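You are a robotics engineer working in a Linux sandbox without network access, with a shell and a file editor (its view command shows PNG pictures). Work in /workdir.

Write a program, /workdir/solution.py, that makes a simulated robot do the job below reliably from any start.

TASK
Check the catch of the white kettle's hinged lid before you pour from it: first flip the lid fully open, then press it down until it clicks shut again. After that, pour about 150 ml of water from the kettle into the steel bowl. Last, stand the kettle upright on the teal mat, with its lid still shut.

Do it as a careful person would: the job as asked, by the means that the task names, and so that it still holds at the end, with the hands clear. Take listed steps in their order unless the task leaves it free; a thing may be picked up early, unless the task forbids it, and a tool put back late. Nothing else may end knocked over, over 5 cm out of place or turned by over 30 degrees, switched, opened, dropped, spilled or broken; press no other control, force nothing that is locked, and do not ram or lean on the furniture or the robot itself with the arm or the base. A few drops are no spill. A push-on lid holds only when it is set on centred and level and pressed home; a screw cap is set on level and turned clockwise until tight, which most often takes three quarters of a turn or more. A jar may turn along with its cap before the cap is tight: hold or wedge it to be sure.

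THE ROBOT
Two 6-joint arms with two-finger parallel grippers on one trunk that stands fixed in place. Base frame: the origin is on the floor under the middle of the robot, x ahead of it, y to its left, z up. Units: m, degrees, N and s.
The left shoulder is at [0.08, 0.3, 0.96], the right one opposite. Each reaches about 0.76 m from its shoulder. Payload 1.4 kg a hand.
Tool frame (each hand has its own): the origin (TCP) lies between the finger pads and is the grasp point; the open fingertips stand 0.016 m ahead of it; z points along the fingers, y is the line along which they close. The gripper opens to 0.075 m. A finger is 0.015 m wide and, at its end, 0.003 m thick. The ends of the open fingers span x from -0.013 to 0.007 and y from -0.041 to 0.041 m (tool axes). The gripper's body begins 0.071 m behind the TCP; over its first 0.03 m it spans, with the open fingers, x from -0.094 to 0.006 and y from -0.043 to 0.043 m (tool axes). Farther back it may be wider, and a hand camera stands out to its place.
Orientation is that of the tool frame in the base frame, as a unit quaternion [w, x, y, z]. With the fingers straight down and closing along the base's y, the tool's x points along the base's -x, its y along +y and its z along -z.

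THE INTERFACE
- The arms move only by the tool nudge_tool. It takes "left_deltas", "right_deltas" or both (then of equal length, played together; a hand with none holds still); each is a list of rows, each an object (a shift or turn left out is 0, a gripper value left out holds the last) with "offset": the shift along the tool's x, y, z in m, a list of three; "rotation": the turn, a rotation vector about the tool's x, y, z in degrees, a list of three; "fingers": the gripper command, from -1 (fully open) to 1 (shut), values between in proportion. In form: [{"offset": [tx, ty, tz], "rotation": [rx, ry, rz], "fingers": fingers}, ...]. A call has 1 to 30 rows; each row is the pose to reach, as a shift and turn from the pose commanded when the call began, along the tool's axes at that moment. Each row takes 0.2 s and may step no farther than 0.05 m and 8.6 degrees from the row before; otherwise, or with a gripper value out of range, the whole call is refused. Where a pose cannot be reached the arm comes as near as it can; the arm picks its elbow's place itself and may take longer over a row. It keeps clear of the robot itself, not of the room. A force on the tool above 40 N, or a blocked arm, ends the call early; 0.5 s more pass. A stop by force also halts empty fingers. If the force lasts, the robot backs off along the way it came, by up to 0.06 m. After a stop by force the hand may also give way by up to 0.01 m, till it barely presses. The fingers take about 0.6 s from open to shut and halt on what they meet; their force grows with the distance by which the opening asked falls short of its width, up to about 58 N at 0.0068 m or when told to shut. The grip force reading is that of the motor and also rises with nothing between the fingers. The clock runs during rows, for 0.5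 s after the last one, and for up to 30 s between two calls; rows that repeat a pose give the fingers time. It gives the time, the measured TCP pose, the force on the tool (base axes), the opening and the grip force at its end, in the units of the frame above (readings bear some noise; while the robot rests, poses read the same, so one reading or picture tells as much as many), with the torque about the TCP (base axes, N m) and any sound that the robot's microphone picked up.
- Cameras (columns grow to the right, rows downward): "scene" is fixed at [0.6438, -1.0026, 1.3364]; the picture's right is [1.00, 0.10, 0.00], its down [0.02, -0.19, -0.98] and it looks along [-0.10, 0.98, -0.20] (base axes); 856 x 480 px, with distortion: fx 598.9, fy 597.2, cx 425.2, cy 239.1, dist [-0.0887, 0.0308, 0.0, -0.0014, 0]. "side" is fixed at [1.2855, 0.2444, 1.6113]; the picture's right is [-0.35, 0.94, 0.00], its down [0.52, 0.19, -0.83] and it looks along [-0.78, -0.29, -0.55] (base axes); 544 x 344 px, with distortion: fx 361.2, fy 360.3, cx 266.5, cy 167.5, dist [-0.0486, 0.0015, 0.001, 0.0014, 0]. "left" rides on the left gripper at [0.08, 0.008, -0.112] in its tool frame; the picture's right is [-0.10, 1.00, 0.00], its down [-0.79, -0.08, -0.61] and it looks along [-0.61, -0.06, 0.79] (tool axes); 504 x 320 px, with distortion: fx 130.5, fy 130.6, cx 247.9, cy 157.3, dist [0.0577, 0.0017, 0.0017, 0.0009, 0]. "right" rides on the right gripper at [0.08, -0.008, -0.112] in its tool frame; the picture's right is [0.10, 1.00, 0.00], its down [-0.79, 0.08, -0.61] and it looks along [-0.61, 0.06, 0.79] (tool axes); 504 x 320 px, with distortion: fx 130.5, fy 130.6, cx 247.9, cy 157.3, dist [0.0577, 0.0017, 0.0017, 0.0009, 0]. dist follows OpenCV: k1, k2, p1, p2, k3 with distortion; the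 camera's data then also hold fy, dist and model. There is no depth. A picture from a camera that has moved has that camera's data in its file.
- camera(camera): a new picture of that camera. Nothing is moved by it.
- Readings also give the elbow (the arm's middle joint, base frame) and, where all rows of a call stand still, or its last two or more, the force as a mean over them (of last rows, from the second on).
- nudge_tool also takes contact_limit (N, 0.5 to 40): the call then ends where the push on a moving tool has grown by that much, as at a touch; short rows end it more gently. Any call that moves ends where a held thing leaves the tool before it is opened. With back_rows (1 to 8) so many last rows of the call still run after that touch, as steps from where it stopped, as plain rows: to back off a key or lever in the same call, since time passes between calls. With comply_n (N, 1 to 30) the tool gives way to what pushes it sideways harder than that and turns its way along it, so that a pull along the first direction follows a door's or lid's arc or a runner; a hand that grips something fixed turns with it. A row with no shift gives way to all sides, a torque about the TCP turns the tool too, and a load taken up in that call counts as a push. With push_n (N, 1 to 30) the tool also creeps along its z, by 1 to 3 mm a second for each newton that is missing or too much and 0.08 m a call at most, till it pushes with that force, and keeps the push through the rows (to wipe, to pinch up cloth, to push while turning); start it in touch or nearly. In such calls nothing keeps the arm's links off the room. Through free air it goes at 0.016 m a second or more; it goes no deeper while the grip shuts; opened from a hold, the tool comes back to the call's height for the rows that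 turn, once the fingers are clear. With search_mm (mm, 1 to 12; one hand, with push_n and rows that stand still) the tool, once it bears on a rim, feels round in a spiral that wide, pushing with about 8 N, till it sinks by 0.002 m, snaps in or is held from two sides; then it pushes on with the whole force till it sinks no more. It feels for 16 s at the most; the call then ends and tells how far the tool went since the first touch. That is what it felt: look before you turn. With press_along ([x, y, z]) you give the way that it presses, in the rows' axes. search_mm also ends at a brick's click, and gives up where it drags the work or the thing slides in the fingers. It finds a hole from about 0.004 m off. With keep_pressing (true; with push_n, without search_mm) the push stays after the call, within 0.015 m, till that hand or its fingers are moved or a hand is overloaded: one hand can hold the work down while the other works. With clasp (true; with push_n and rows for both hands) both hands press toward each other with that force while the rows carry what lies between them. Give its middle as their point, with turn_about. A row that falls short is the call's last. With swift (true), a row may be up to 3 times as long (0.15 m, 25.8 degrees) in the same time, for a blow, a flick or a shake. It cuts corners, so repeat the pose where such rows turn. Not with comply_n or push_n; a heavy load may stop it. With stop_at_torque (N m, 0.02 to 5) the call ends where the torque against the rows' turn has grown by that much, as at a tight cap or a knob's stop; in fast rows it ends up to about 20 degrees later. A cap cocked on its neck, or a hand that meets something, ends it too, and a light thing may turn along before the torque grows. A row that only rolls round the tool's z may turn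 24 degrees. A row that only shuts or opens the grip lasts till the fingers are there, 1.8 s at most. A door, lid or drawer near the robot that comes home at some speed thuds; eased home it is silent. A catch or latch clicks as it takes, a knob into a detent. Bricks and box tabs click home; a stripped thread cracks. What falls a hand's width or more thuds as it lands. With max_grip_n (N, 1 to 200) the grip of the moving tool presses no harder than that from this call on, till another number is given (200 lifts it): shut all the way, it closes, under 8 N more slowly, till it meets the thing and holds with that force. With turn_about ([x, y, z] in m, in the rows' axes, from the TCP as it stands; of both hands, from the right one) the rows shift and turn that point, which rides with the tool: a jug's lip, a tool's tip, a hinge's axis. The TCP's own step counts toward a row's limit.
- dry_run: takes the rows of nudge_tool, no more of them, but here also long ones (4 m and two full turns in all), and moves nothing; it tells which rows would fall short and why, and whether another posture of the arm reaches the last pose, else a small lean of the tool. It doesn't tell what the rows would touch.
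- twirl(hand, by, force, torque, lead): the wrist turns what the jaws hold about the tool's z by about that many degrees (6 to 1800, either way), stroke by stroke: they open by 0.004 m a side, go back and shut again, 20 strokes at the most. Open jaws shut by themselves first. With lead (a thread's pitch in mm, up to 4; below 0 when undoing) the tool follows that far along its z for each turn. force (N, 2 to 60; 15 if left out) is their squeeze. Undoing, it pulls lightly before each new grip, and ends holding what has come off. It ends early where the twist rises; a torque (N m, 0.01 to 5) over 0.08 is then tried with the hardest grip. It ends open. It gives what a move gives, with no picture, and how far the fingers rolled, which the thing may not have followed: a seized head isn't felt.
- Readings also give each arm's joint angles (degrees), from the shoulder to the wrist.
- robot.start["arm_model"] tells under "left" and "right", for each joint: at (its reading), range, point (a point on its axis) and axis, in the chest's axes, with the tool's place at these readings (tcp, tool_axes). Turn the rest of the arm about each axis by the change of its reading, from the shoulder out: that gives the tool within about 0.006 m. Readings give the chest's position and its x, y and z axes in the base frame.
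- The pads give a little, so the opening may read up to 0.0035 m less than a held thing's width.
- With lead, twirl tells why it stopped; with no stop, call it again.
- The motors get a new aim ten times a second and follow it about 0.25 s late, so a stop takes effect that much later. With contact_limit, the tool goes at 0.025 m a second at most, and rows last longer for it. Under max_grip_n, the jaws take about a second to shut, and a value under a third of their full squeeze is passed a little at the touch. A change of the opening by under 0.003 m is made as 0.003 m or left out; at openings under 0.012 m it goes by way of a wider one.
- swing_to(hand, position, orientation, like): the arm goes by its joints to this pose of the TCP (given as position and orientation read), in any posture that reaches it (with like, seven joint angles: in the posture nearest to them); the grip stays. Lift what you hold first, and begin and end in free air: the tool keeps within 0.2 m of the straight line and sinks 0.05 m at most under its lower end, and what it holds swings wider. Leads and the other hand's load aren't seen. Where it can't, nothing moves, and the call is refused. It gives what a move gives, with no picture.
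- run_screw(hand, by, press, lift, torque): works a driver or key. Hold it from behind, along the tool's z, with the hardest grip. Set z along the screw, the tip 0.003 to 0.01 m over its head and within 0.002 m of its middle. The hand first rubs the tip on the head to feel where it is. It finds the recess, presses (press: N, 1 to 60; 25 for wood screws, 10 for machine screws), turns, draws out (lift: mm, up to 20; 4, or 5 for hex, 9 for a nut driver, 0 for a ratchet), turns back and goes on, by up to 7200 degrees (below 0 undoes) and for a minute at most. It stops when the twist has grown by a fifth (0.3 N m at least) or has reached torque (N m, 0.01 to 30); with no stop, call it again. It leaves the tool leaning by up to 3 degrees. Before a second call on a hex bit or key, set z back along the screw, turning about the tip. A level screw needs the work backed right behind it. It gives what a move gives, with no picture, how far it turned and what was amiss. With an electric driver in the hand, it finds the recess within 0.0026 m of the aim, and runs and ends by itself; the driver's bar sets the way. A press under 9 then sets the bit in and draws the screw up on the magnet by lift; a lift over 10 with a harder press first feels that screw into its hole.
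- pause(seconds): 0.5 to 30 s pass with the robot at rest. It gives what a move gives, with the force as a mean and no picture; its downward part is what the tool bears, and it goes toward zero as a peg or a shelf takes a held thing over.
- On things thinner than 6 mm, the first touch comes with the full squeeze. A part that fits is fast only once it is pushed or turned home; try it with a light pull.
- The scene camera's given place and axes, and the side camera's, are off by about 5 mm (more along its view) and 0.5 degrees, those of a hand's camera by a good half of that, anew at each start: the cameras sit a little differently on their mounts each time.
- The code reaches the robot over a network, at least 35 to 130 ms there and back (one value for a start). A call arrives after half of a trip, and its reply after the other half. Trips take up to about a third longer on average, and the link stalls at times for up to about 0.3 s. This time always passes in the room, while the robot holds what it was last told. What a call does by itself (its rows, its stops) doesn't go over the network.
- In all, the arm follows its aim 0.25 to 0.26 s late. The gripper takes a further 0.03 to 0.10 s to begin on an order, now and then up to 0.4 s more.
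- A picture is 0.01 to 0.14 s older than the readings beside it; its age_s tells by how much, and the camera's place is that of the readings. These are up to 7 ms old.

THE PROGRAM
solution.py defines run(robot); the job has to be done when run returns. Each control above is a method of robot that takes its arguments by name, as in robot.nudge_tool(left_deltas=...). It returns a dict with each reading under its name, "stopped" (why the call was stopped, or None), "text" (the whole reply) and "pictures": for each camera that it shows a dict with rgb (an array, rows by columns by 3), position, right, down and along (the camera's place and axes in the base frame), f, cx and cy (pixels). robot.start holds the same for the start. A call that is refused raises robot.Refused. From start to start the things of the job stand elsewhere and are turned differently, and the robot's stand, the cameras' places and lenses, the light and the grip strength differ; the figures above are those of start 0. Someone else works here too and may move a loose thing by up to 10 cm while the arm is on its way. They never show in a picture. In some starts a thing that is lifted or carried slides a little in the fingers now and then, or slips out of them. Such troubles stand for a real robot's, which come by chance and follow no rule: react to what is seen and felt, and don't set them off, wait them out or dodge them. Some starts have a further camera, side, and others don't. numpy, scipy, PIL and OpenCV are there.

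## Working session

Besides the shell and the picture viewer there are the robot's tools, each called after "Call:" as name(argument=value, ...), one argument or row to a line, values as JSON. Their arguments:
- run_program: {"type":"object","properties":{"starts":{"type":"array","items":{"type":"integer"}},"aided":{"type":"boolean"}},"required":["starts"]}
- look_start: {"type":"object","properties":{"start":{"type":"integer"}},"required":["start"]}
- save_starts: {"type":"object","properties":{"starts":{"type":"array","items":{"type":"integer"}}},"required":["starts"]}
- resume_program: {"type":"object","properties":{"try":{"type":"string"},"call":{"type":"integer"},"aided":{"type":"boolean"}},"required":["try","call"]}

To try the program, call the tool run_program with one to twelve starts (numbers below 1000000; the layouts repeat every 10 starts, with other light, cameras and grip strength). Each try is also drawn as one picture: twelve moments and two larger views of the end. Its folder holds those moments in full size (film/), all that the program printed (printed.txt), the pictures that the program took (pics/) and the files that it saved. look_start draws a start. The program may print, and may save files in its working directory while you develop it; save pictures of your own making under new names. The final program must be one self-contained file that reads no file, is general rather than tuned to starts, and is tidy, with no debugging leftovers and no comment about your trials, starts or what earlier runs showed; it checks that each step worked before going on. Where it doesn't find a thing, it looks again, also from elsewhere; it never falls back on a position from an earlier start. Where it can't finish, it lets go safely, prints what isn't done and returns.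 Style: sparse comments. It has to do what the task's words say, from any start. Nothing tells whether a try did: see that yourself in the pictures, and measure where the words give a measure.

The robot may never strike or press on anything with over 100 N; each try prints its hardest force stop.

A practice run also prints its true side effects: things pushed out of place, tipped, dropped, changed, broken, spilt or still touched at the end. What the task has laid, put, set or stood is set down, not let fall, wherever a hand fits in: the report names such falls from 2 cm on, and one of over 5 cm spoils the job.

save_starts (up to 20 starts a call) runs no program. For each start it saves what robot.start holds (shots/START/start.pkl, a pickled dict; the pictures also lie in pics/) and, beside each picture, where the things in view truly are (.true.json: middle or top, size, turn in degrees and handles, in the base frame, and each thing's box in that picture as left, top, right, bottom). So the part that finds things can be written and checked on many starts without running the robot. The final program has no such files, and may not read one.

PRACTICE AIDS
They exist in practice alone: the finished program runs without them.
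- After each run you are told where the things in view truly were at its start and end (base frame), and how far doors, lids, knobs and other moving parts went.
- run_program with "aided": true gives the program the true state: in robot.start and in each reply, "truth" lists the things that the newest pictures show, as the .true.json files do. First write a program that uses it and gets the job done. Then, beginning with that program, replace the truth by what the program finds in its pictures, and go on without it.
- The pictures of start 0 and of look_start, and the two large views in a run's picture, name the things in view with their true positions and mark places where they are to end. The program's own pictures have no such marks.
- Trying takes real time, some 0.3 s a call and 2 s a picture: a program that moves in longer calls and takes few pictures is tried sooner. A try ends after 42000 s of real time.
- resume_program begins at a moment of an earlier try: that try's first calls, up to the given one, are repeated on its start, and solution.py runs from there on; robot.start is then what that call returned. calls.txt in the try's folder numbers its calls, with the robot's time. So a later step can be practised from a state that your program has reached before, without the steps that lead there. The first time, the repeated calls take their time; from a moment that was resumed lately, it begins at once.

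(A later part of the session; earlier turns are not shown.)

```bash
cd /workdir; grep -v "^  File\|^    " runs/023_start2/printed.txt | cut -c1-230 | head -120
```

```text
[   4.7    18 #4] find bowl [ 0.547 -0.153  0.900] [np.float64(0.81), np.float64(0.75)] 
[   4.7    20 #4] find kettle [0.484 0.246 0.900] [np.float64(0.71), np.float64(0.65)]  lid -0.0 [0.484, 0.241, 1.099] yaw -177.0 tilt 0 foot 0.9
[   4.7    22 #4]    yaw -175
[   4.7    22 #4] find mat [0.713 0.145 0.900] [np.float64(0.58), np.float64(0.81)] 
[  12.3    29 #6]   sight l 0.78 K [0.493 0.229 0.913] yaw -176 up [-0.03  0.06] tool [ 0.053 -0.013  0.273]  lid -0.0 [0.484, 0.241, 1.099] yaw -177.0 tilt 0 foot 0.9
[  12.3    31 #8] find kettle [0.486 0.245 0.900] [np.float64(0.68), np.float64(0.66)]  lid -0.0 [0.484, 0.241, 1.099] yaw -177.0 tilt 0 foot 0.9
[  18.8    38 #11]   sight r 0.72 K [0.473 0.247 0.892] yaw -178 up [ 0.08 -0.03] tool [0.150 0.077 0.192]  lid -0.0 [0.484, 0.241, 1.099] yaw -177.0 tilt 0 foot 0.9
[  21.2    41 #14]   sight r 0.71 K [0.482 0.243 0.894] yaw -179 up [ 0.08 -0.00] tool [0.134 0.071 0.099]  lid -0.0 [0.484, 0.241, 1.099] yaw -177.0 tilt 0 foot 0.9
[  23.0    43 #17]   sight r 0.79 K [0.479 0.244 0.897] yaw -180 up [0.08 0.01] tool [0.121 0.035 0.092]  lid -0.0 [0.484, 0.241, 1.099] yaw -177.0 tilt 0 foot 0.9
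[  25.0    47 #20]   sight r 0.72 K [0.477 0.248 0.897] yaw 179 up [ 0.08 -0.02] tool [ 0.123 -0.007  0.092]  lid -0.0 [0.482, 0.244, 1.099] yaw 179.0 tilt 0 foot 0.9
[  30.4    58 #27]   grip r 0.62 0.0208 held [ 0.125 -0.013  0.089] [ 0.00 -0.96 -0.27] com [ 0.0020 -0.1180 -0.0106] K [0.478 0.253 0.899] up [ 0.06 -0.03  1.00] W 10  lid -0.0 [0.481, 0.246, 1.099] yaw 178.0 tilt 0 foot 0.9
[  30.4    58 #27] == take_handle gaps 0.075 0.0208
[  30.4    59 #28]   sight l 0.79 K [0.492 0.231 0.911] yaw -176 up [-0.04  0.06] tool [0.019 0.003 0.279]  lid -0.0 [0.481, 0.246, 1.099] yaw 178.0 tilt 0 foot 0.9
[  31.8    62 #30]   sight l 0.75 K [0.491 0.234 0.909] yaw -175 up [-0.03  0.06] tool [-0.004  0.004  0.270]  lid -0.0 [0.481, 0.246, 1.099] yaw 178.0 tilt 0 foot 0.9
[  33.4    66 #33]   sight l 0.77 K [0.492 0.236 0.909] yaw -175 up [-0.03  0.05] tool [-0.008  0.001  0.261]  lid -0.0 [0.481, 0.246, 1.099] yaw 178.0 tilt 0 foot 0.9
[  35.0    69 #36]   sight l 0.7 K [0.490 0.236 0.910] yaw -176 up [-0.02  0.05] tool [-0.007 -0.000  0.235]  lid -0.0 [0.481, 0.246, 1.099] yaw 178.0 tilt 0 foot 0.9
[  36.5    73 #39]   sight l 0.7 K [0.490 0.237 0.910] yaw -178 up [-0.02  0.06] tool [-0.008  0.002  0.223]  lid -0.0 [0.481, 0.246, 1.099] yaw 178.0 tilt 0 foot 0.9
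[  37.8    76 #41]   sight l 0.73 K [0.489 0.237 0.910] yaw -178 up [-0.02  0.06] tool [-0.009  0.005  0.223]  lid 0.0 [0.481, 0.246, 1.099] yaw 178.0 tilt 0 foot 0.9
[  37.8    76 #41] == take_knob gaps 0.0226 0.0208
[  38.6    78 #42]      go r F 0.0 at [0.3580 0.2625 0.9958] err [-1.  1. -2.] lag [-0.5 -0.0  0.1 -0.5  0.5 -0.0] 0.0208
[  39.3    79 #43]      go l F -4.0 at [0.4942 0.2460 1.1345] err [-0. -2.  0.] lag [ 0.1  1.3  1.3  3.3 -0.8  0.2] 0.0226
[  40.1    81 #44]      go r F 2.0 at [0.3575 0.2623 0.9947] err [-1.  1. -3.] lag [-0.5 -0.9 -0.8 -3.2  0.5 -1.6] 0.0208
[  41.0    82 #45]      go l F -6.0 at [0.4944 0.2458 1.1350] err [-0. -2.  1.] lag [ 0.1  2.0  1.6  5.1 -0.9  0.2] 0.0226
[  41.7    84 #46]      go r F 4.0 at [0.3569 0.2623 0.9942] err [-2.  1. -4.] lag [-0.4 -1.9 -1.5 -6.1  0.6 -3.1] 0.0208
[  42.5    86 #47]      go l F -8.0 at [0.4942 0.2444 1.1356] err [-0. -4.  1.] lag [ 0.3  2.7  1.9  6.8 -1.0  0.2] 0.0226
[  43.3    88 #48]      go r F 6.0 at [0.3566 0.2621 0.9928] err [-2.  0. -5.] lag [-0.4 -2.8 -2.3 -8.8  0.6 -4.3] 0.0208
[  44.0    89 #49]      go l F -10.0 at [0.4947 0.2457 1.1363] err [ 0. -2.  2.] lag [ 0.1  3.3  2.2  8.5 -1.2  0.1] 0.0226
[  44.8    91 #50]      go r F 8.0 at [0.3558 0.2614 0.9904] err [-3. -0. -8.] lag [ -0.4  -3.7  -2.8 -11.6   0.8  -5.5] 0.0208
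[  45.5    92 #51]      go l F -12.0 at [0.4890 0.2458 1.1514] err [-6. -2. 17.] lag [ 0.0  1.8  3.0  9.7 -1.5  0.2] 0.0228
[  47.1    96 #53]      go r F 0.0 at [0.3595 0.2622 0.9967] err [ 1.  0. -1.] lag [-0.5 -0.1 -0.0 -0.5  0.9  0.5] 0.0208
[  47.1    97 #54] popped gaps 0.0226 0.0208 errL [-8. -2. 22.] errR [ 1.  0. -1.] F [ -0.  -0. -12.] [0. 0. 0.]  lid 17.2 [0.48, 0.245, 1.116] yaw 178.0 tilt 0 foot 0.9
[  50.4   104 #56] swung 92 est 85.2 gaps 0.0226 0.0208 errL [8. 1. 9.] errR [-1.  1. -3.] F [0. 0. 0.] [0. 0. 0.]  lid 82.0 [0.429, 0.248, 1.157] yaw 179.0 tilt 1 foot 0.899
[  54.8   114 #59] swung 0 est 5.0 gaps 0.0226 0.0208 errL [-1. -1.  7.] errR [ 0.  1. -2.] F [0. 0. 0.] [0. 0. 0.]  lid 5.2 [0.482, 0.246, 1.104] yaw 178.0 tilt 0 foot 0.9
[  55.7   116 #60]      go l F 4.0 at [0.4936 0.2460 1.1357] err [-0. -0.  2.] lag [ 0.3 -1.1 -1.1 -3.2  0.7  0.6] 0.0226
[  56.4   117 #61]      go l F 8.0 at [0.4933 0.2457 1.1344] err [-0. -0.  1.] lag [ 0.4 -2.2 -2.1 -6.3  0.9  0.6] 0.0226
[  57.2   119 #62]      go l F 12.0 at [0.4926 0.2461 1.1308] err [-1. -0. -2.] lag [ 0.3 -3.4 -2.5 -9.7  0.9  0.6] 0.0226
[  58.0   120 #63] >> swing_to ['heard: click']
[  58.0   120 #63]      go l F 16.0 at [0.4926 0.2462 1.1284] err [-1.  0. -5.] lag [  0.3  -4.5  -3.4 -12.9   1.0   0.7] 0.0226
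[  59.3   123 #64]      go l F 0.0 at [0.4952 0.2459 1.1337] err [ 2. -0.  0.] lag [ 0.2  0.5 -0.2  0.1  0.5  0.5] 0.0226
[  59.3   124 #65] pressed True gaps 0.0226 0.0208 errL [ 2. -0.  0.] errR [ 0.  1. -2.] F [0. 0. 0.] [0. 0. 0.]  lid 0.0 [0.482, 0.246, 1.099] yaw 178.0 tilt 0 foot 0.9
[  60.2   126 #66]      go l F 0.0 at [0.4949 0.2452 1.1336] err [-0. -1. -0.] lag [ 0.1 -0.1  0.1 -0.1  0.1  0.1] 0.0226
[  62.2   129 #68] == withdraw gaps 0.0488 0.0208
[  64.6   133 #69] == check_lid gaps 0.0488 0.0208
[  64.6   137 #71] find bowl [ 0.548 -0.153  0.900] [np.float64(0.77), np.float64(0.77)] 
[  68.8   144 #74]      go r F -7.5 at [0.3625 0.2624 0.9993] err [ 4. -0.  3.] lag [-0.2  3.5  2.6  9.9  0.2  4.0] 0.0208
[  71.9   151 #78]      go r F -10.0 at [0.3618 0.2623 1.0282] err [  3.  -0. -18.] lag [-0.2  6.1  4.2 13.7  0.2  5.8] 0.0208
[  71.9   152 #79]   grip r 0.65 0.0208 held [ 0.125 -0.013  0.089] [ 0.00 -0.96 -0.27] com [ 0.0036 -0.1178 -0.0100] K [0.478 0.249 0.928] up [ 0.09 -0.01  1.00] W 10.01  lid -0.0 [0.486, 0.25, 1.119] yaw 178.0 tilt 3 foot 0.914
[  71.9   152 #79] == lift gaps 0.0488 0.0208
[  71.9   152 #79] pour az -75
[  81.6   170 #92]   grip r 0.65 0.0208 held [ 0.126 -0.012  0.089] [ 0.02 -0.96 -0.27] com [ 0.0047 -0.1185 -0.0114] K [ 0.508 -0.027  1.067] up [0.02 0.00 1.00] W 10.01  lid -0.0 [0.502, -0.01, 1.268] yaw 105.0 tilt 4 foot 1.058
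[  86.8   181 #99]   grip r 0.62 0.0206 held [ 0.126 -0.010  0.091] [ 0.03 -0.97 -0.23] com [ 0.0072 -0.1186 -0.0113] K [0.479 0.089 1.050] up [ 0.24 -0.66  0.71] W 10.01  lid -0.0 [0.52, -0.031, 1.197] yaw 106.0 tilt 40 foot 0.98
[  96.2   198 #111] weigh [11.18 10.83 10.77 10.34 10.55 10.68]
[  96.2   198 #112]   grip r 0.72 0.0206 held [ 0.127 -0.007  0.091] [ 0.05 -0.98 -0.21] com [ 0.0079 -0.1189 -0.0103] K [0.485 0.090 1.053] up [ 0.22 -0.68  0.70] W 10.01  lid -0.0 [0.518, -0.036, 1.201] yaw 108.0 tilt 40 foot 0.
[  97.1   200 #114]   grip r 0.7 0.0206 held [ 0.127 -0.005  0.090] [ 0.07 -0.98 -0.20] com [ 0.0078 -0.1190 -0.0111] K [0.483 0.086 1.051] up [ 0.21 -0.67  0.71] W 10.01  lid -0.0 [0.516, -0.037, 1.201] yaw 108.0 tilt 39 foot 0.9
[ 107.7   218 #127] == pour gaps 0.0488 0.0206
[ 107.7   220 #129] find mat [0.714 0.145 0.900] [np.float64(0.56), np.float64(0.85)] 
[ 107.7   220 #129] stand right -165 -11.5
[ 111.5   227 #134]   grip r 0.65 0.0206 held [ 0.127 -0.004  0.090] [ 0.07 -0.98 -0.20] com [ 0.0071 -0.1184 -0.0100] K [0.420 0.262 0.947] up [0.01 0.02 1.00] W 10.01  lid -0.0 [0.41, 0.261, 1.142] yaw -146.0 tilt 4 foot 0.934
[ 113.1   229 #136]      go r F -10.0 at [0.3121 0.2052 1.0180] err [-2. -0.  3.] lag [ 0.2  4.5  2.0 13.9  4.5  5.6] 0.0206
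[ 116.2   235 #140]      go r F -7.0 at [0.3102 0.2047 0.9987] err [-4. -1.  9.] lag [0.1 2.6 1.5 9.2 2.4 6.0] 0.0206
[ 117.3   237 #141]      go r F 0.0 at [0.3091 0.2045 0.9961] err [-5. -1.  6.] lag [ 0.1 -0.4 -0.1 -0.2 -1.0  3.0] 0.0206
[ 117.3   237 #142]   grip r 0.6 0.0206 held [ 0.126 -0.003  0.090] [ 0.08 -0.98 -0.19] com [ 0.0069 -0.1180 -0.0112] K [0.418 0.261 0.901] up [0.04 0.02 1.00] W 10.01  lid -0.0 [0.416, 0.258, 1.102] yaw -146.0 tilt 3 foot 0.896
[ 117.3   237 #142] == set_down gaps 0.0488 0.0206
[ 118.2   239 #143]      go r F 0.0 at [0.3090 0.2047 0.9968] err [-0.  0.  1.] lag [-0.0  0.0 -0.1 -0.2 -0.1  0.7] 0.0206
[ 121.3   243 #145] == withdraw gaps 0.0488 0.0486
[ 126.0   248 #146] == hand_over gaps 0.0488 0.0486
[ 126.0   250 #148] find kettle [0.426 0.270 0.900] [np.float64(0.68), np.float64(0.69)]  lid -0.0 [0.424, 0.266, 1.099] yaw -147.0 tilt 0 foot 0.9
[ 126.0   251 #148]    yaw -145
[ 130.9   257 #150]   sight l 0.7 K [0.426 0.277 0.908] yaw -146 up [0.00 0.00] tool [ 0.153 -0.071  0.180]  lid -0.0 [0.424, 0.266, 1.099] yaw -147.0 tilt 0 foot 0.9
[ 132.3   259 #152]   sight l 0.7 K [0.428 0.274 0.908] yaw -149 up [-0.02  0.03] tool [ 0.129 -0.062  0.106]  lid -0.0 [0.424, 0.266, 1.099] yaw -147.0 tilt 0 foot 0.9
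[ 134.1   262 #155]   sight l 0.71 K [0.425 0.273 0.908] yaw -148 up [-0.02  0.03] tool [ 0.122 -0.034  0.093]  lid -0.0 [0.424, 0.266, 1.099] yaw -147.0 tilt 0 foot 0.9
[ 138.2   267 #161]   sight l 0.78 K [0.423 0.273 0.909] yaw -147 up [-0.00  0.02] tool [0.125 0.011 0.089]  lid -0.0 [0.424, 0.266, 1.099] yaw -147.0 tilt 0 foot 0.9
[ 140.3   270 #164]   grip l 0.62 0.0214 held [0.129 0.013 0.093] [ 0.02  0.97 -0.26] com [ 0.0055  0.1222 -0.0111] K [0.425 0.271 0.909] up [-0.01  0.02  1.00] W 10.01  lid -0.0 [0.425, 0.266, 1.099] yaw -147.0 tilt 0 foot 0.9
[ 140.3   270 #164] == take_handle gaps 0.0214 0.0486
[ 142.7   275 #167]      go l F -7.5 at [0.3229 0.1939 1.0055] err [2. 0. 3.] lag [-0.2  1.7  2.6  8.5  1.3  4.1] 0.0214
[ 145.1   279 #170]      go l F -10.0 at [0.3201 0.1936 1.0443] err [-1.  0. -9.] lag [-0.0  2.9  4.3 12.9  2.4  5.6] 0.0214
[ 145.1   279 #171]   grip l 0.66 0.0214 held [0.129 0.013 0.109] [ 0.03  0.98 -0.18] com [ 0.0269  0.1219 -0.0110] K [0.410 0.278 0.928] up [ 0.10 -0.02  0.99] W 10.41  lid -0.0 [0.428, 0.261, 1.114] yaw -147.0 tilt 6 foot 0.905
[ 145.1   279 #171] == lift gaps 0.0214 0.0486
[ 145.1   279 #171] stand left -160 13.9
[ 151.6   292 #179]   grip l 0.79 0.0216 held [0.129 0.013 0.109] [ 0.04  0.99 -0.17] com [ 0.0277  0.1216 -0.0125] K [0.715 0.154 0.964] up [-0.02 -0.02  1.00] W 10.41  lid -0.0 [0.712, 0.138, 1.148] yaw -159.0 tilt 3 foot 0.942
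[ 153.3   295 #181]      go l F -10.4 at [0.5976 0.0905 1.0483] err [1. 2. 8.] lag [-0.0  3.8  3.1 15.1  2.7  6.3] 0.0216
[ 156.3   301 #185]      go l F -7.3 at [0.5958 0.0900 1.0290] err [-1.  2. 14.] lag [-0.2  2.1  1.7 10.9  1.3  5.6] 0.0216
[ 157.7   304 #186]      go l F 0.0 at [0.5959 0.0903 1.0255] err [-1.  2. 11.] lag [-0.2 -0.9 -0.9  1.5  0.3  1.5] 0.0216
[ 157.7   305 #187]   grip l 0.81 0.0216 held [0.130 0.013 0.109] [ 0.05  0.99 -0.15] com [ 0.0285  0.1216 -0.0141] K [0.709 0.150 0.913] up [ 0.03 -0.00  1.00] W 10.41  lid -0.0 [0.714, 0.139, 1.106] yaw -160.0 tilt 1 foot 0.906
[ 157.7   305 #187] == set_down gaps 0.0216 0.0486
[ 164.4   325 #201] TROUBLE in find the mat is not to be seen best 0.58  lid -0.0 [0.713, 0.138, 1.106] yaw -159.0 tilt 1 foot 0.906
[ 164.4   325 #201] TROUBLE in stand_on_mat the mat is not to be seen best 0.58  lid -0.0 [0.713, 0.138, 1.106] yaw -159.0 tilt 1 foot 0.906
Traceback (most recent call last):
<run_path>.Trouble: the mat is not to be seen
```

View /workdir/runs/023_start2/film.png

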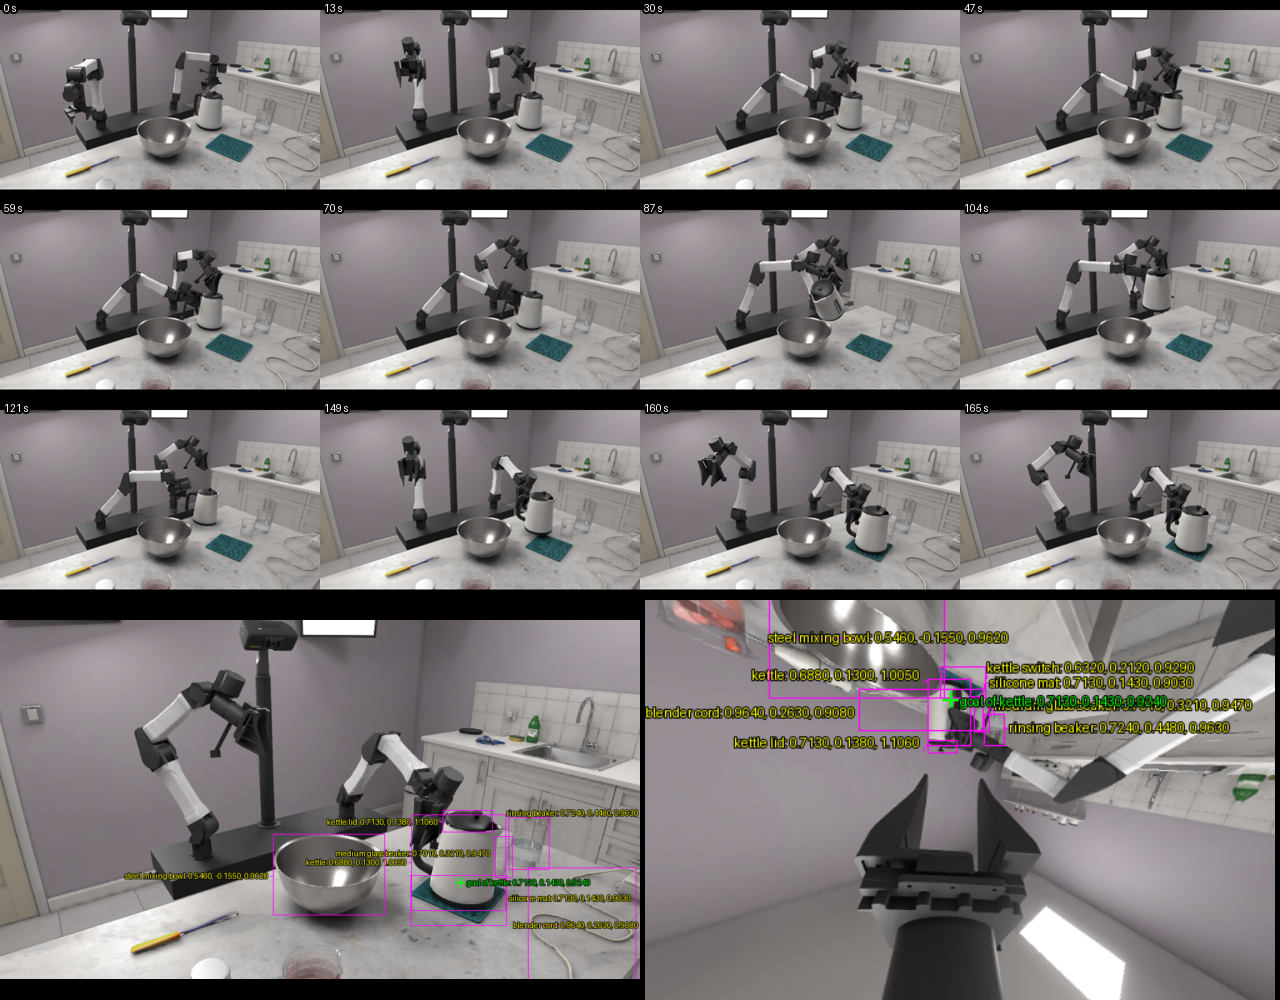

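```bash
cd /workdir; grep -v "^  File\|^    " runs/023_start4/printed.txt | cut -c1-210 | head -95
```

```text
[   4.9    16 #4] find bowl [ 0.508 -0.354  0.900] [np.float64(0.86), np.float64(0.54)] 
[   4.9    18 #4] find kettle [0.489 0.025 0.900] [np.float64(0.6), np.float64(0.57)]  lid -0.0 [0.493, 0.021, 1.099] yaw -109.0 tilt 0 foot 0.9
[   4.9    19 #4]    yaw -110
[   4.9    20 #4] find mat [ 0.698 -0.055  0.900] [np.float64(0.48), np.float64(0.66)] 
[  13.5    29 #6]   sight l 0.69 K [0.492 0.022 0.891] yaw -110 up [ 0.04 -0.01] tool [-0.014 -0.071  0.284]  lid -0.0 [0.493, 0.021, 1.099] yaw -109.0 tilt 0 foot 0.9
[  13.5    31 #8] find kettle [0.489 0.024 0.900] [np.float64(0.6), np.float64(0.42)]  lid -0.0 [0.493, 0.021, 1.099] yaw -109.0 tilt 0 foot 0.9
[  13.5    31 #8] stroke (20, np.float64(307.0842927354339), np.float64(-110.0), array([-0.0466,  0.0116,  0.    ])) margin -103.0749353194604
[  16.9    34 #10]   sight l 0.54 K [0.493 0.025 0.897] yaw -110 up [0.07 0.01] tool [-0.000 -0.010  0.256]  lid -0.0 [0.493, 0.021, 1.099] yaw -109.0 tilt 0 foot 0.9
[  20.5    39 #15]   sight l 0.6 K [0.490 0.025 0.897] yaw -109 up [0.08 0.02] tool [-0.010 -0.006  0.256]  lid -0.0 [0.493, 0.021, 1.099] yaw -109.0 tilt 0 foot 0.9
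[  21.4    40 #17]   sight l 0.57 K [0.493 0.028 0.897] yaw -108 up [0.07 0.01] tool [-0.010 -0.008  0.234]  lid -0.0 [0.493, 0.021, 1.099] yaw -109.0 tilt 0 foot 0.9
[  23.8    43 #21]   sight l 0.6 K [0.498 0.029 0.899] yaw -108 up [ 0.05 -0.01] tool [-0.015 -0.008  0.220]  lid -0.0 [0.493, 0.021, 1.099] yaw -109.0 tilt 0 foot 0.9
[  27.4    49 #26]   sight l 0.61 K [0.497 0.030 0.899] yaw -108 up [ 0.06 -0.01] tool [-0.011 -0.008  0.224]  lid 0.1 [0.494, 0.02, 1.099] yaw -110.0 tilt 0 foot 0.9
[  27.4    49 #26] == take_knob gaps 0.0228 0.0751
[  35.5    68 #29]      go l F 0.0 at [0.4718 0.0344 1.1234] err [-1. -1.  1.] lag [ 0.1 -0.1  0.2 -0.1 -0.1  0.1] 0.0228
[  37.7    72 #31] == withdraw gaps 0.0486 0.0751
[  37.7    73 #32]   sight l 0.58 K [0.429 0.050 0.887] yaw 142 up [ 0.10 -0.06] tool [-0.006 -0.010  0.267]  lid -0.0 [0.453, 0.037, 1.099] yaw 152.0 tilt 0 foot 0.9
[  37.7    76 #34] find kettle [0.446 0.037 0.900] [np.float64(0.71)]  lid -0.0 [0.453, 0.037, 1.099] yaw 152.0 tilt 0 foot 0.9
[  37.7    76 #34] stroke (35, np.float64(33.68351154418309), np.int64(-60), array([-0.036,  0.   ,  0.   ])) margin -4.104173344937976
[  42.8    82 #36]   sight l 0.62 K [0.440 0.049 0.900] yaw 145 up [ 0.08 -0.03] tool [-0.011  0.012  0.248]  lid -0.0 [0.453, 0.037, 1.099] yaw 152.0 tilt 0 foot 0.9
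[  44.0    85 #38]   sight l 0.69 K [0.447 0.047 0.898] yaw 148 up [ 0.06 -0.01] tool [-0.009  0.010  0.258]  lid -0.0 [0.453, 0.037, 1.099] yaw 152.0 tilt 0 foot 0.9
[  45.6    87 #41]   sight l 0.67 K [0.456 0.043 0.897] yaw 150 up [0.03 0.00] tool [-0.007  0.005  0.234]  lid -0.0 [0.453, 0.037, 1.099] yaw 152.0 tilt 0 foot 0.9
[  47.2    90 #44]   sight l 0.66 K [0.461 0.039 0.897] yaw 151 up [0.01 0.01] tool [-0.008  0.001  0.222]  lid -0.0 [0.453, 0.037, 1.099] yaw 152.0 tilt 0 foot 0.9
[  50.0    95 #48]   sight l 0.65 K [0.462 0.039 0.897] yaw 152 up [ 0.01 -0.00] tool [-0.007  0.000  0.222]  lid 0.0 [0.454, 0.037, 1.099] yaw 151.0 tilt 0 foot 0.9
[  50.0    95 #48] == take_knob gaps 0.0228 0.0751
[  54.8   106 #50]      go l F 0.0 at [0.4212 0.0261 1.1168] err [-1. -1.  0.] lag [ 0.1 -0.0  0.0 -0.1  0.0  0.2] 0.0224
[  56.9   110 #52] == withdraw gaps 0.0486 0.0751
[  56.9   111 #53]   sight l 0.77 K [0.410 0.031 0.895] yaw 100 up [0.04 0.01] tool [-0.006 -0.001  0.265]  lid -0.0 [0.415, 0.034, 1.099] yaw 97.0 tilt 0 foot 0.9
[  56.9   114 #55] find kettle [0.412 0.028 0.900] [np.float64(0.71)]  lid -0.0 [0.415, 0.034, 1.099] yaw 97.0 tilt 0 foot 0.9
[  56.9   114 #55] stroke (40, np.float64(32.43609280732602), np.float64(40.15229750660009), array([-0.02,  0.  ,  0.  ])) margin -20.0
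[  58.9   115 #57]   sight l 0.8 K [0.409 0.030 0.895] yaw 100 up [0.04 0.01] tool [-0.008  0.004  0.265]  lid -0.0 [0.415, 0.034, 1.099] yaw 97.0 tilt 0 foot 0.9
[  59.8   117 #59]   sight l 0.79 K [0.410 0.029 0.896] yaw 101 up [0.04 0.02] tool [-0.009  0.004  0.256]  lid -0.0 [0.415, 0.034, 1.099] yaw 97.0 tilt 0 foot 0.9
[  61.4   119 #62]   sight l 0.77 K [0.411 0.030 0.896] yaw 103 up [0.03 0.01] tool [-0.010  0.005  0.236]  lid -0.0 [0.415, 0.034, 1.099] yaw 97.0 tilt 0 foot 0.9
[  62.4   121 #64]   sight l 0.74 K [0.412 0.029 0.896] yaw 104 up [0.03 0.02] tool [-0.009  0.003  0.223]  lid -0.0 [0.415, 0.034, 1.099] yaw 97.0 tilt 0 foot 0.9
[  63.6   124 #66]   sight l 0.72 K [0.412 0.029 0.896] yaw 105 up [0.03 0.01] tool [-0.008  0.002  0.223]  lid 0.0 [0.415, 0.034, 1.099] yaw 96.0 tilt 0 foot 0.9
[  63.6   124 #66] == take_knob gaps 0.0228 0.0751
[  67.5   132 #68]      go l F 0.0 at [0.4007 0.0388 1.1191] err [1. 1. 0.] lag [-0.1  0.4 -0.6  0.6  0.2 -0.1] 0.0224
[  69.7   135 #70] == withdraw gaps 0.0486 0.0751
[  69.7   136 #71]   sight l 0.86 K [0.390 0.045 0.897] yaw 141 up [0.02 0.00] tool [-0.021  0.009  0.265]  lid -0.0 [0.385, 0.043, 1.099] yaw 132.0 tilt 0 foot 0.9
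[  69.7   138 #73] find kettle [0.382 0.041 0.900] [np.float64(0.78), np.float64(0.43)]  lid -0.0 [0.385, 0.043, 1.099] yaw 132.0 tilt 0 foot 0.9
[  76.4   147 #76]   sight r 0.72 K [0.398 0.056 0.896] yaw 137 up [ 0.00 -0.04] tool [0.146 0.109 0.195]  lid -0.0 [0.385, 0.043, 1.099] yaw 132.0 tilt 0 foot 0.9
[  78.9   151 #79]   sight r 0.7 K [0.395 0.049 0.896] yaw 133 up [ 0.05 -0.02] tool [0.127 0.075 0.099]  lid -0.0 [0.385, 0.043, 1.099] yaw 132.0 tilt 0 foot 0.9
[  80.7   153 #82]   sight r 0.77 K [0.395 0.048 0.898] yaw 130 up [ 0.05 -0.02] tool [0.125 0.037 0.092]  lid -0.0 [0.385, 0.043, 1.099] yaw 132.0 tilt 0 foot 0.9
[  81.8   156 #84]   sight r 0.65 K [0.399 0.057 0.897] yaw 128 up [ 0.02 -0.05] tool [ 0.122 -0.003  0.092]  lid -0.0 [0.387, 0.049, 1.099] yaw 126.0 tilt 0 foot 0.9
[  85.4   163 #89]   grip r 0.69 0.0211 held [ 0.124 -0.013  0.091] [-0.01 -0.96 -0.27] com [ 0.0041 -0.1173 -0.0077] K [0.404 0.062 0.898] up [-0.00 -0.06  1.00] W 10  lid -0.0 [0.388, 0.052, 1.099] yaw 124.0 
[  85.4   163 #89] == take_handle gaps 0.0486 0.0211
[  85.4   164 #90]   sight l 0.65 K [0.390 0.052 0.892] yaw 142 up [ 0.04 -0.02] tool [0.027 0.003 0.276]  lid -0.0 [0.388, 0.052, 1.099] yaw 124.0 tilt 0 foot 0.9
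[  86.7   167 #92]   sight l 0.66 K [0.386 0.054 0.896] yaw 142 up [ 0.04 -0.00] tool [-0.014  0.006  0.263]  lid -0.0 [0.388, 0.052, 1.099] yaw 124.0 tilt 0 foot 0.9
[  88.6   171 #95]   sight l 0.63 K [0.387 0.052 0.895] yaw 143 up [0.03 0.00] tool [-0.008  0.000  0.258]  lid -0.0 [0.388, 0.052, 1.099] yaw 124.0 tilt 0 foot 0.9
[  89.4   173 #97]   sight l 0.62 K [0.388 0.048 0.896] yaw 143 up [0.03 0.01] tool [-0.010 -0.001  0.236]  lid -0.0 [0.388, 0.052, 1.099] yaw 124.0 tilt 0 foot 0.9
[  90.3   176 #99]   sight l 0.57 K [0.388 0.048 0.895] yaw 144 up [0.03 0.01] tool [-0.010 -0.000  0.224]  lid -0.0 [0.388, 0.052, 1.099] yaw 124.0 tilt 0 foot 0.9
[  91.9   179 #101]   sight l 0.71 K [0.387 0.049 0.896] yaw 145 up [0.03 0.01] tool [-0.009  0.002  0.222]  lid 0.0 [0.388, 0.052, 1.099] yaw 124.0 tilt 0 foot 0.9
[  91.9   179 #101] == take_knob gaps 0.0228 0.0211
[  92.8   181 #102]      go r F 0.0 at [0.3329 0.1597 0.9949] err [0. 1. 0.] lag [ 0.0 -1.2  0.6  0.7  0.0  0.2] 0.0211
[  93.5   183 #103]      go l F -4.0 at [0.4016 0.0454 1.1186] err [ 0. -1. -1.] lag [0.2 1.0 1.9 2.9 0.3 0.1] 0.0228
[  94.3   185 #104]      go r F 2.0 at [0.3318 0.1604 0.9946] err [-1.  2. -0.] lag [ 0.1 -1.8  0.0 -0.6  0.4 -1.2] 0.0211
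[  95.1   186 #105]      go l F -6.0 at [0.4021 0.0458 1.1189] err [ 1. -0. -1.] lag [0.1 1.9 1.8 4.9 0.3 0.2] 0.0228
[  95.8   188 #106]      go r F 4.0 at [0.3312 0.1607 0.9938] err [-2.  2. -1.] lag [ 0.3 -2.3 -0.4 -2.4  1.3 -2.9] 0.0211
[  96.6   189 #107]      go l F -8.0 at [0.4015 0.0449 1.1196] err [ 0. -1. -0.] lag [0.3 2.4 2.4 6.4 0.4 0.4] 0.0228
[  97.4   191 #108]      go r F 6.0 at [0.3308 0.1610 0.9931] err [-2.  2. -2.] lag [ 0.2 -2.9 -0.9 -3.7  1.5 -4.3] 0.0211
[  98.1   193 #109]      go l F -10.0 at [0.4022 0.0458 1.1198] err [ 1. -0. -0.] lag [0.0 2.9 3.1 7.7 0.2 0.2] 0.0228
[  98.9   194 #110]      go r F 8.0 at [0.3321 0.1604 0.9924] err [-1.  2. -2.] lag [ 0.1 -3.4 -1.5 -5.3  2.2 -5.6] 0.0211
[  99.7   196 #111]      go l F -12.0 at [0.3972 0.0502 1.1408] err [-4.  4. 21.] lag [-0.1  1.5  2.2 10.2  0.2  0.5] 0.0224
[ 101.2   200 #113]      go r F 0.0 at [0.3383 0.1578 0.9960] err [ 5. -1.  1.] lag [-0.5 -1.0  0.3  0.6  0.5  0.4] 0.0211
[ 101.2   201 #114] popped gaps 0.0224 0.0211 errL [-1.  2. 23.] errR [ 5. -1.  1.] F [ -0.  -0. -12.] [0. 0. 0.]  lid 19.5 [0.39, 0.05, 1.119] yaw 123.0 tilt 0 foot 0.9
[ 104.5   208 #116] swung 92 est 83.5 gaps 0.0211 0.0211 errL [23. 13.  5.] errR [-11.   9.   0.] F [0. 0. 0.] [0. 0. 0.]  lid 72.6 [0.351, 0.095, 1.155] yaw 126.0 tilt 1 foot 0.899
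[ 108.9   217 #119] swung 0 est 6.9 gaps 0.0228 0.0211 errL [-4.  8.  6.] errR [-4.  6.  0.] F [0. 0. 0.] [0. 0. 0.]  lid 2.7 [0.382, 0.058, 1.102] yaw 124.0 tilt 0 foot 0.9
[ 109.7   219 #120]      go l F 4.0 at [0.3962 0.0531 1.1229] err [-4.  8.  5.] lag [ 0.4 -2.4 -0.7 -1.4  1.7 -1.4] 0.0228
[ 110.5   221 #121] >> nudge_tool ['heard: click']
[ 110.5   221 #121]      go l F 8.0 at [0.3961 0.0528 1.1194] err [-4.  8.  2.] lag [ 0.4 -3.1 -1.9 -4.1  1.7 -1.5] 0.0228
[ 111.5   222 #122]      go l F 0.0 at [0.3962 0.0517 1.1208] err [-4.  7.  3.] lag [ 0.3 -0.8  0.0  2.0  1.2 -1.3] 0.0228
[ 111.5   223 #123] pressed True gaps 0.0228 0.0211 errL [-4.  7.  3.] errR [-4.  6.  0.] F [0. 0. 0.] [0. 0. 0.]  lid -0.0 [0.382, 0.058, 1.099] yaw 124.0 tilt 0 foot 0.9
[ 112.3   225 #124]      go l F 0.0 at [0.3957 0.0520 1.1211] err [-1.  0.  0.] lag [ 0.0 -0.1 -0.0  0.1  0.0 -0.2] 0.0228
[ 114.4   228 #126] == withdraw gaps 0.0486 0.0211
[ 117.4   233 #127] == check_lid gaps 0.0486 0.0211
[ 117.4   237 #129] find bowl [ 0.508 -0.355  0.900] [np.float64(0.85), np.float64(0.54)] 
[ 120.9   243 #131]      go r F -7.5 at [0.3287 0.1649 0.9977] err [ 0. -0.  3.] lag [ 0.1  2.3  1.9  6.5 -1.4  3.6] 0.0211
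[ 123.3   248 #134]      go r F -10.0 at [0.3288 0.1660 1.0330] err [  0.   1. -12.] lag [-0.1  4.3  3.8  7.6 -2.5  6.0] 0.0211
[ 124.0   249 #135]      go r F -8.6 at [0.3273 0.1643 1.0279] err [ -1.  -1. -17.] lag [-0.0  3.9  3.4  7.7 -2.3  5.5] 0.0211
[ 124.0   250 #136]   grip r 0.7 0.0211 held [ 0.124 -0.013  0.091] [ 0.00 -0.96 -0.28] com [ 0.0074 -0.1166 -0.0096] K [0.395 0.066 0.930] up [ 0.03 -0.05  1.00] W 8.98  lid -0.0 [0.384, 0.06, 1.128] yaw 125.0
[ 124.0   250 #136] == lift gaps 0.0486 0.0211
[ 124.0   250 #136] pour az -100
[ 134.0   270 #149]   grip r 0.72 0.0211 held [ 0.123 -0.013  0.091] [-0.01 -0.96 -0.28] com [ 0.0073 -0.1161 -0.0083] K [ 0.530 -0.224  1.063] up [0.02 0.00 1.00] W 8.98  lid -0.0 [0.52, -0.213, 1.263] yaw 75.
[ 139.1   280 #156]   grip r 0.61 0.0211 held [ 0.123 -0.013  0.090] [-0.01 -0.96 -0.27] com [ 0.0063 -0.1157 -0.0087] K [ 0.548 -0.111  1.048] up [-0.08 -0.68  0.73] W 8.98  lid -0.0 [0.519, -0.237, 1.196] yaw
[ 148.6   298 #168] weigh [10.47 10.54 10.54 10.08 10.39 10.04]
[ 148.6   299 #169]   grip r 0.63 0.0211 held [ 0.123 -0.012  0.090] [-0.01 -0.96 -0.27] com [ 0.0065 -0.1155 -0.0081] K [ 0.555 -0.108  1.053] up [-0.11 -0.70  0.71] W 8.98  lid -0.0 [0.52, -0.237, 1.198] yaw 
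[ 149.5   301 #171]   grip r 0.61 0.0211 held [ 0.123 -0.012  0.090] [-0.00 -0.96 -0.27] com [ 0.0062 -0.1157 -0.0088] K [ 0.551 -0.111  1.050] up [-0.10 -0.69  0.72] W 8.98  lid -0.0 [0.519, -0.238, 1.196] yaw
[ 158.8   319 #182] == pour gaps 0.0486 0.0211
[ 158.8   321 #184] find mat [ 0.699 -0.058  0.900] [np.float64(0.53), np.float64(0.73)] 
[ 158.8   321 #184] stand right 130 13.1
[ 158.8   321 #184] stand right 130 13.1
[ 166.9   337 #194]   grip r 0.65 0.0211 held [ 0.125 -0.012  0.091] [-0.00 -0.96 -0.29] com [ 0.0073 -0.1178 -0.0085] K [ 0.691 -0.058  0.942] up [ 0.03 -0.01  1.00] W 8.98  lid -0.0 [0.683, -0.058, 1.139] yaw
[ 168.6   340 #196]      go r F -9.0 at [0.6239 0.0443 1.0224] err [-4. -2.  1.] lag [-0.1  3.8  2.6 13.7 -1.6  6.5] 0.0211
[ 172.4   348 #201]      go r F -6.3 at [0.6246 0.0453 1.0029] err [-3. -1.  6.] lag [-0.0  2.1  2.1  9.2 -0.9  4.9] 0.0211
[ 173.6   351 #202]      go r F 0.0 at [0.6234 0.0461 0.9996] err [-4.  0.  3.] lag [ 0.0 -0.7  0.1  1.3 -0.3  1.3] 0.0211
[ 173.6   352 #203]   grip r 0.58 0.0211 held [ 0.125 -0.012  0.091] [-0.00 -0.95 -0.30] com [ 0.0082 -0.1171 -0.0084] K [ 0.692 -0.055  0.905] up [ 0.02 -0.03  1.00] W 8.98  lid -0.0 [0.681, -0.057, 1.109] yaw
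```

```bash
cd /workdir; grep -v "^  File\|^    " runs/023_start5/printed.txt | cut -c1-210 | head -70
```

```text
[   4.8    16 #4] find bowl [ 0.454 -0.212  0.900] [np.float64(0.87), np.float64(0.68)] 
[   4.8    18 #4] find kettle [0.439 0.090 0.900] [np.float64(0.71), np.float64(0.64)]  lid -0.0 [0.439, 0.095, 1.099] yaw 103.0 tilt 0 foot 0.9
[   4.8    20 #4]    yaw 105
[   4.8    20 #4] find mat [ 0.718 -0.018  0.900] [np.float64(0.76), np.float64(0.96)] 
[  12.7    28 #6]   sight l 0.7 K [0.458 0.094 0.913] yaw 108 up [-0.07 -0.00] tool [0.038 0.039 0.273]  lid -0.0 [0.439, 0.095, 1.099] yaw 103.0 tilt 0 foot 0.9
[  12.7    30 #8] find kettle [0.442 0.089 0.900] [np.float64(0.71), np.float64(0.64)]  lid -0.0 [0.439, 0.095, 1.099] yaw 103.0 tilt 0 foot 0.9
[  12.7    30 #8] stroke (40, np.float64(33.01859938153106), np.float64(36.995854457658226), array([0., 0., 0.])) margin -20.0
[  14.9    32 #10]   sight l 0.78 K [0.462 0.093 0.910] yaw 109 up [-0.08 -0.00] tool [-0.009  0.007  0.269]  lid -0.0 [0.439, 0.095, 1.099] yaw 103.0 tilt 0 foot 0.9
[  15.8    34 #12]   sight l 0.74 K [0.462 0.091 0.910] yaw 110 up [-0.08  0.00] tool [-0.010  0.004  0.259]  lid -0.0 [0.439, 0.095, 1.099] yaw 103.0 tilt 0 foot 0.9
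[  17.5    36 #15]   sight l 0.72 K [0.459 0.091 0.910] yaw 112 up [-0.08 -0.00] tool [-0.009  0.001  0.234]  lid -0.0 [0.439, 0.095, 1.099] yaw 103.0 tilt 0 foot 0.9
[  18.4    37 #17]   sight l 0.72 K [0.459 0.089 0.911] yaw 113 up [-0.08  0.00] tool [-0.010  0.004  0.223]  lid -0.0 [0.439, 0.095, 1.099] yaw 103.0 tilt 0 foot 0.9
[  19.7    40 #19]   sight l 0.69 K [0.459 0.092 0.910] yaw 115 up [-0.08 -0.00] tool [-0.012  0.007  0.223]  lid -0.0 [0.439, 0.095, 1.099] yaw 103.0 tilt 0 foot 0.9
[  19.7    40 #19] == take_knob gaps 0.0227 0.0749
[  23.5    48 #21]      go l F 0.0 at [0.4431 0.0821 1.1334] err [-0.  0.  0.] lag [-0.0  0.1 -0.2  0.2 -0.1 -0.1] 0.0227
[  25.6    50 #23] == withdraw gaps 0.0486 0.0749
[  25.6    52 #24]   sight l 0.84 K [0.455 0.098 0.910] yaw 148 up [-0.07 -0.01] tool [-0.014  0.005  0.265]  lid -0.0 [0.439, 0.099, 1.099] yaw 136.0 tilt 0 foot 0.9
[  25.6    54 #26] find kettle [0.437 0.095 0.900] [np.float64(0.77), np.float64(0.48)]  lid -0.0 [0.439, 0.099, 1.099] yaw 136.0 tilt 0 foot 0.9
[  32.6    61 #29]   sight r 0.57 K [0.430 0.124 0.917] yaw 141 up [ 0.04 -0.14] tool [0.130 0.095 0.175]  lid -0.0 [0.439, 0.099, 1.099] yaw 136.0 tilt 0 foot 0.9
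[  34.9    65 #32]   sight r 0.74 K [0.423 0.113 0.914] yaw 135 up [ 0.07 -0.14] tool [0.123 0.069 0.104]  lid -0.0 [0.439, 0.099, 1.099] yaw 136.0 tilt 0 foot 0.9
[  37.0    67 #35]   sight r 0.74 K [0.422 0.114 0.913] yaw 132 up [ 0.07 -0.15] tool [0.124 0.037 0.096]  lid -0.0 [0.439, 0.099, 1.099] yaw 136.0 tilt 0 foot 0.9
[  40.4    74 #40]   sight r 0.68 K [0.424 0.115 0.910] yaw 130 up [ 0.05 -0.16] tool [ 0.127 -0.008  0.095]  lid -0.0 [0.439, 0.102, 1.099] yaw 133.0 tilt 0 foot 0.9
[  46.0    83 #47]   grip r 0.57 0.0208 held [ 0.127 -0.010  0.092] [ 0.03 -0.97 -0.24] com [ 0.0067 -0.1192 -0.0107] K [0.424 0.117 0.910] up [ 0.06 -0.16  0.99] W 10  lid -0.0 [0.44, 0.103, 1.099] yaw 132.0 t
[  46.0    83 #47] == take_handle gaps 0.0486 0.0208
[  46.0    84 #48]   sight l 0.7 K [0.463 0.105 0.912] yaw 146 up [-0.08 -0.02] tool [0.023 0.008 0.270]  lid -0.0 [0.44, 0.103, 1.099] yaw 132.0 tilt 0 foot 0.9
[  47.5    88 #50]   sight l 0.68 K [0.464 0.104 0.909] yaw 146 up [-0.08 -0.02] tool [-0.009  0.003  0.269]  lid -0.0 [0.44, 0.103, 1.099] yaw 132.0 tilt 0 foot 0.9
[  49.2    91 #53]   sight l 0.68 K [0.464 0.105 0.909] yaw 146 up [-0.08 -0.02] tool [-0.010 -0.000  0.257]  lid -0.0 [0.44, 0.103, 1.099] yaw 132.0 tilt 0 foot 0.9
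[  50.3    93 #55]   sight l 0.68 K [0.463 0.105 0.909] yaw 142 up [-0.08 -0.03] tool [-0.011 -0.002  0.238]  lid -0.0 [0.44, 0.103, 1.099] yaw 132.0 tilt 0 foot 0.9
[  51.2    95 #57]   sight l 0.69 K [0.463 0.103 0.909] yaw 141 up [-0.09 -0.02] tool [-0.010 -0.002  0.226]  lid -0.0 [0.44, 0.103, 1.099] yaw 132.0 tilt 0 foot 0.9
[  52.5    98 #59]   sight l 0.74 K [0.464 0.103 0.909] yaw 143 up [-0.08 -0.01] tool [-0.010  0.006  0.225]  lid 0.0 [0.44, 0.103, 1.099] yaw 132.0 tilt 0 foot 0.9
[  52.5    98 #59] == take_knob gaps 0.0227 0.0208
[  53.4   100 #60]      go r F 0.0 at [0.3581 0.2062 1.0214] err [-1.  2.  1.] lag [-0.2 -0.6  0.4  0.0 -0.3  0.1] 0.0208
[  54.2   102 #61]      go l F -4.0 at [0.4506 0.0909 1.1346] err [-1. -3.  1.] lag [ 0.3  1.9  0.5  4.0 -0.6  0.2] 0.0227
[  55.0   104 #62]      go r F 2.0 at [0.3569 0.2070 1.0206] err [-2.  3.  0.] lag [-0.1 -1.2 -0.1 -1.5  0.1 -1.5] 0.0208
[  55.8   106 #63]      go l F -6.0 at [0.4504 0.0910 1.1358] err [-2. -3.  2.] lag [ 0.3  2.2  1.4  5.3 -0.4  0.3] 0.0227
[  56.5   107 #64]      go r F 4.0 at [0.3572 0.2069 1.0201] err [-2.  3. -0.] lag [-0.1 -1.9 -0.7 -3.0  0.4 -3.0] 0.0208
[  57.3   109 #65]      go l F -8.0 at [0.4507 0.0911 1.1364] err [-1. -3.  3.] lag [ 0.3  2.8  1.9  6.9 -0.4  0.2] 0.0227
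[  58.1   111 #66]      go r F 6.0 at [0.3567 0.2070 1.0191] err [-2.  3. -1.] lag [-0.1 -2.5 -1.2 -4.5  0.8 -4.5] 0.0208
[  58.9   113 #67]      go l F -10.0 at [0.4509 0.0910 1.1367] err [-1. -3.  3.] lag [ 0.3  3.4  2.5  8.5 -0.4  0.2] 0.0227
[  59.7   115 #68]      go r F 8.0 at [0.3560 0.2075 1.0182] err [-3.  3. -2.] lag [-0.1 -3.1 -1.6 -6.2  1.1 -5.9] 0.0208
[  60.5   116 #69]      go l F -12.0 at [0.4512 0.0910 1.1373] err [-1. -3.  4.] lag [ 0.3  4.0  2.9 10.2 -0.2  0.3] 0.0227
[  61.3   118 #70]      go r F 10.0 at [0.3553 0.2078 1.0176] err [-4.  4. -3.] lag [-0.0 -3.8 -2.1 -7.7  1.5 -7.4] 0.0208
[  62.1   120 #71]      go l F -14.0 at [0.4515 0.0912 1.1377] err [-0. -3.  4.] lag [ 0.3  4.5  3.5 11.8 -0.1  0.2] 0.0227
[  62.9   121 #72]      go r F 12.0 at [0.3545 0.2087 1.0165] err [-4.  4. -4.] lag [ 0.0 -4.4 -2.8 -9.0  1.9 -8.7] 0.0208
[  63.7   123 #73]      go l F -16.0 at [0.4520 0.0910 1.1384] err [ 0. -3.  5.] lag [ 0.3  5.2  3.8 13.5 -0.1  0.3] 0.0227
[  64.5   125 #74]      go r F 14.0 at [0.3539 0.2092 1.0157] err [-5.  5. -4.] lag [  0.1  -5.0  -3.3 -10.6   2.3 -10.2] 0.0208
[  65.2   126 #75]      go l F -18.0 at [0.4515 0.0911 1.1397] err [-0. -3.  6.] lag [ 0.4  5.8  4.2 15.4  0.2  0.1] 0.0227
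[  66.0   128 #76]      go r F 16.0 at [0.3538 0.2088 1.0141] err [-5.  5. -6.] lag [  0.1  -5.6  -3.7 -12.1   2.8 -11.8] 0.0208
[  66.8   130 #77]      go l F -20.0 at [0.4520 0.0912 1.1395] err [ 0. -3.  6.] lag [ 0.3  6.3  5.0 16.7  0.1  0.1] 0.0227
[  67.6   132 #78]      go r F 18.0 at [0.3525 0.2096 1.0128] err [-6.  5. -7.] lag [  0.2  -6.2  -4.4 -13.3   3.1 -13.1] 0.0211
[  68.4   134 #79]      go l F -22.0 at [0.4423 0.1016 1.1872] err [-10.   8.  54.] lag [-0.4  2.1  3.8 17.9  0.1  0.3] 0.0221
[  70.8   139 #82]      go r F 0.0 at [0.3734 0.2004 1.0315] err [15. -4. 11.] lag [-1.3 -0.5 -0.1 -1.4  1.9  2.1] 0.0208
[  70.8   140 #83] popped gaps 0.0221 0.0208 errL [-7.  6. 57.] errR [15. -4. 11.] F [ -0.  -0. -22.] [0. 0. 0.]  lid 44.9 [0.448, 0.1, 1.144] yaw 130.0 tilt 3 foot 0.899
[  75.3   151 #85] swung 92 est 84.8 gaps 0.0218 0.0208 errL [15.  8. 14.] errR [-9.  7.  1.] F [0. 0. 0.] [0. 0. 0.]  lid 79.2 [0.401, 0.146, 1.156] yaw 135.0 tilt 0 foot 0.9
[  79.8   161 #88] swung 0 est 12.0 gaps 0.0224 0.0208 errL [-5.  6. 14.] errR [-2.  4.  1.] F [0. 0. 0.] [0. 0. 0.]  lid 10.7 [0.438, 0.107, 1.109] yaw 133.0 tilt 0 foot 0.9
[  80.7   162 #89]      go l F 4.0 at [0.4472 0.0941 1.1383] err [-3.  3.  4.] lag [ 0.3 -1.8 -0.5 -3.4  0.6 -0.7] 0.0227
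[  80.7   163 #89] TROUBLE in press_lid a move was refused (it found no way there; nothing moved) best 0  lid 10.7 [0.438, 0.107, 1.109] yaw 133.0 tilt 0 foot 0.9
[  80.7   163 #89] TROUBLE in check_lid a move was refused (it found no way there; nothing moved) best 0  lid 10.7 [0.438, 0.107, 1.109] yaw 133.0 tilt 0 foot 0.9
Traceback (most recent call last):
Refused: it found no way there; nothing moved

The above exception was the direct cause of the following exception:

Traceback (most recent call last):
<run_path>.Trouble: a move was refused (it found no way there; nothing moved)
```

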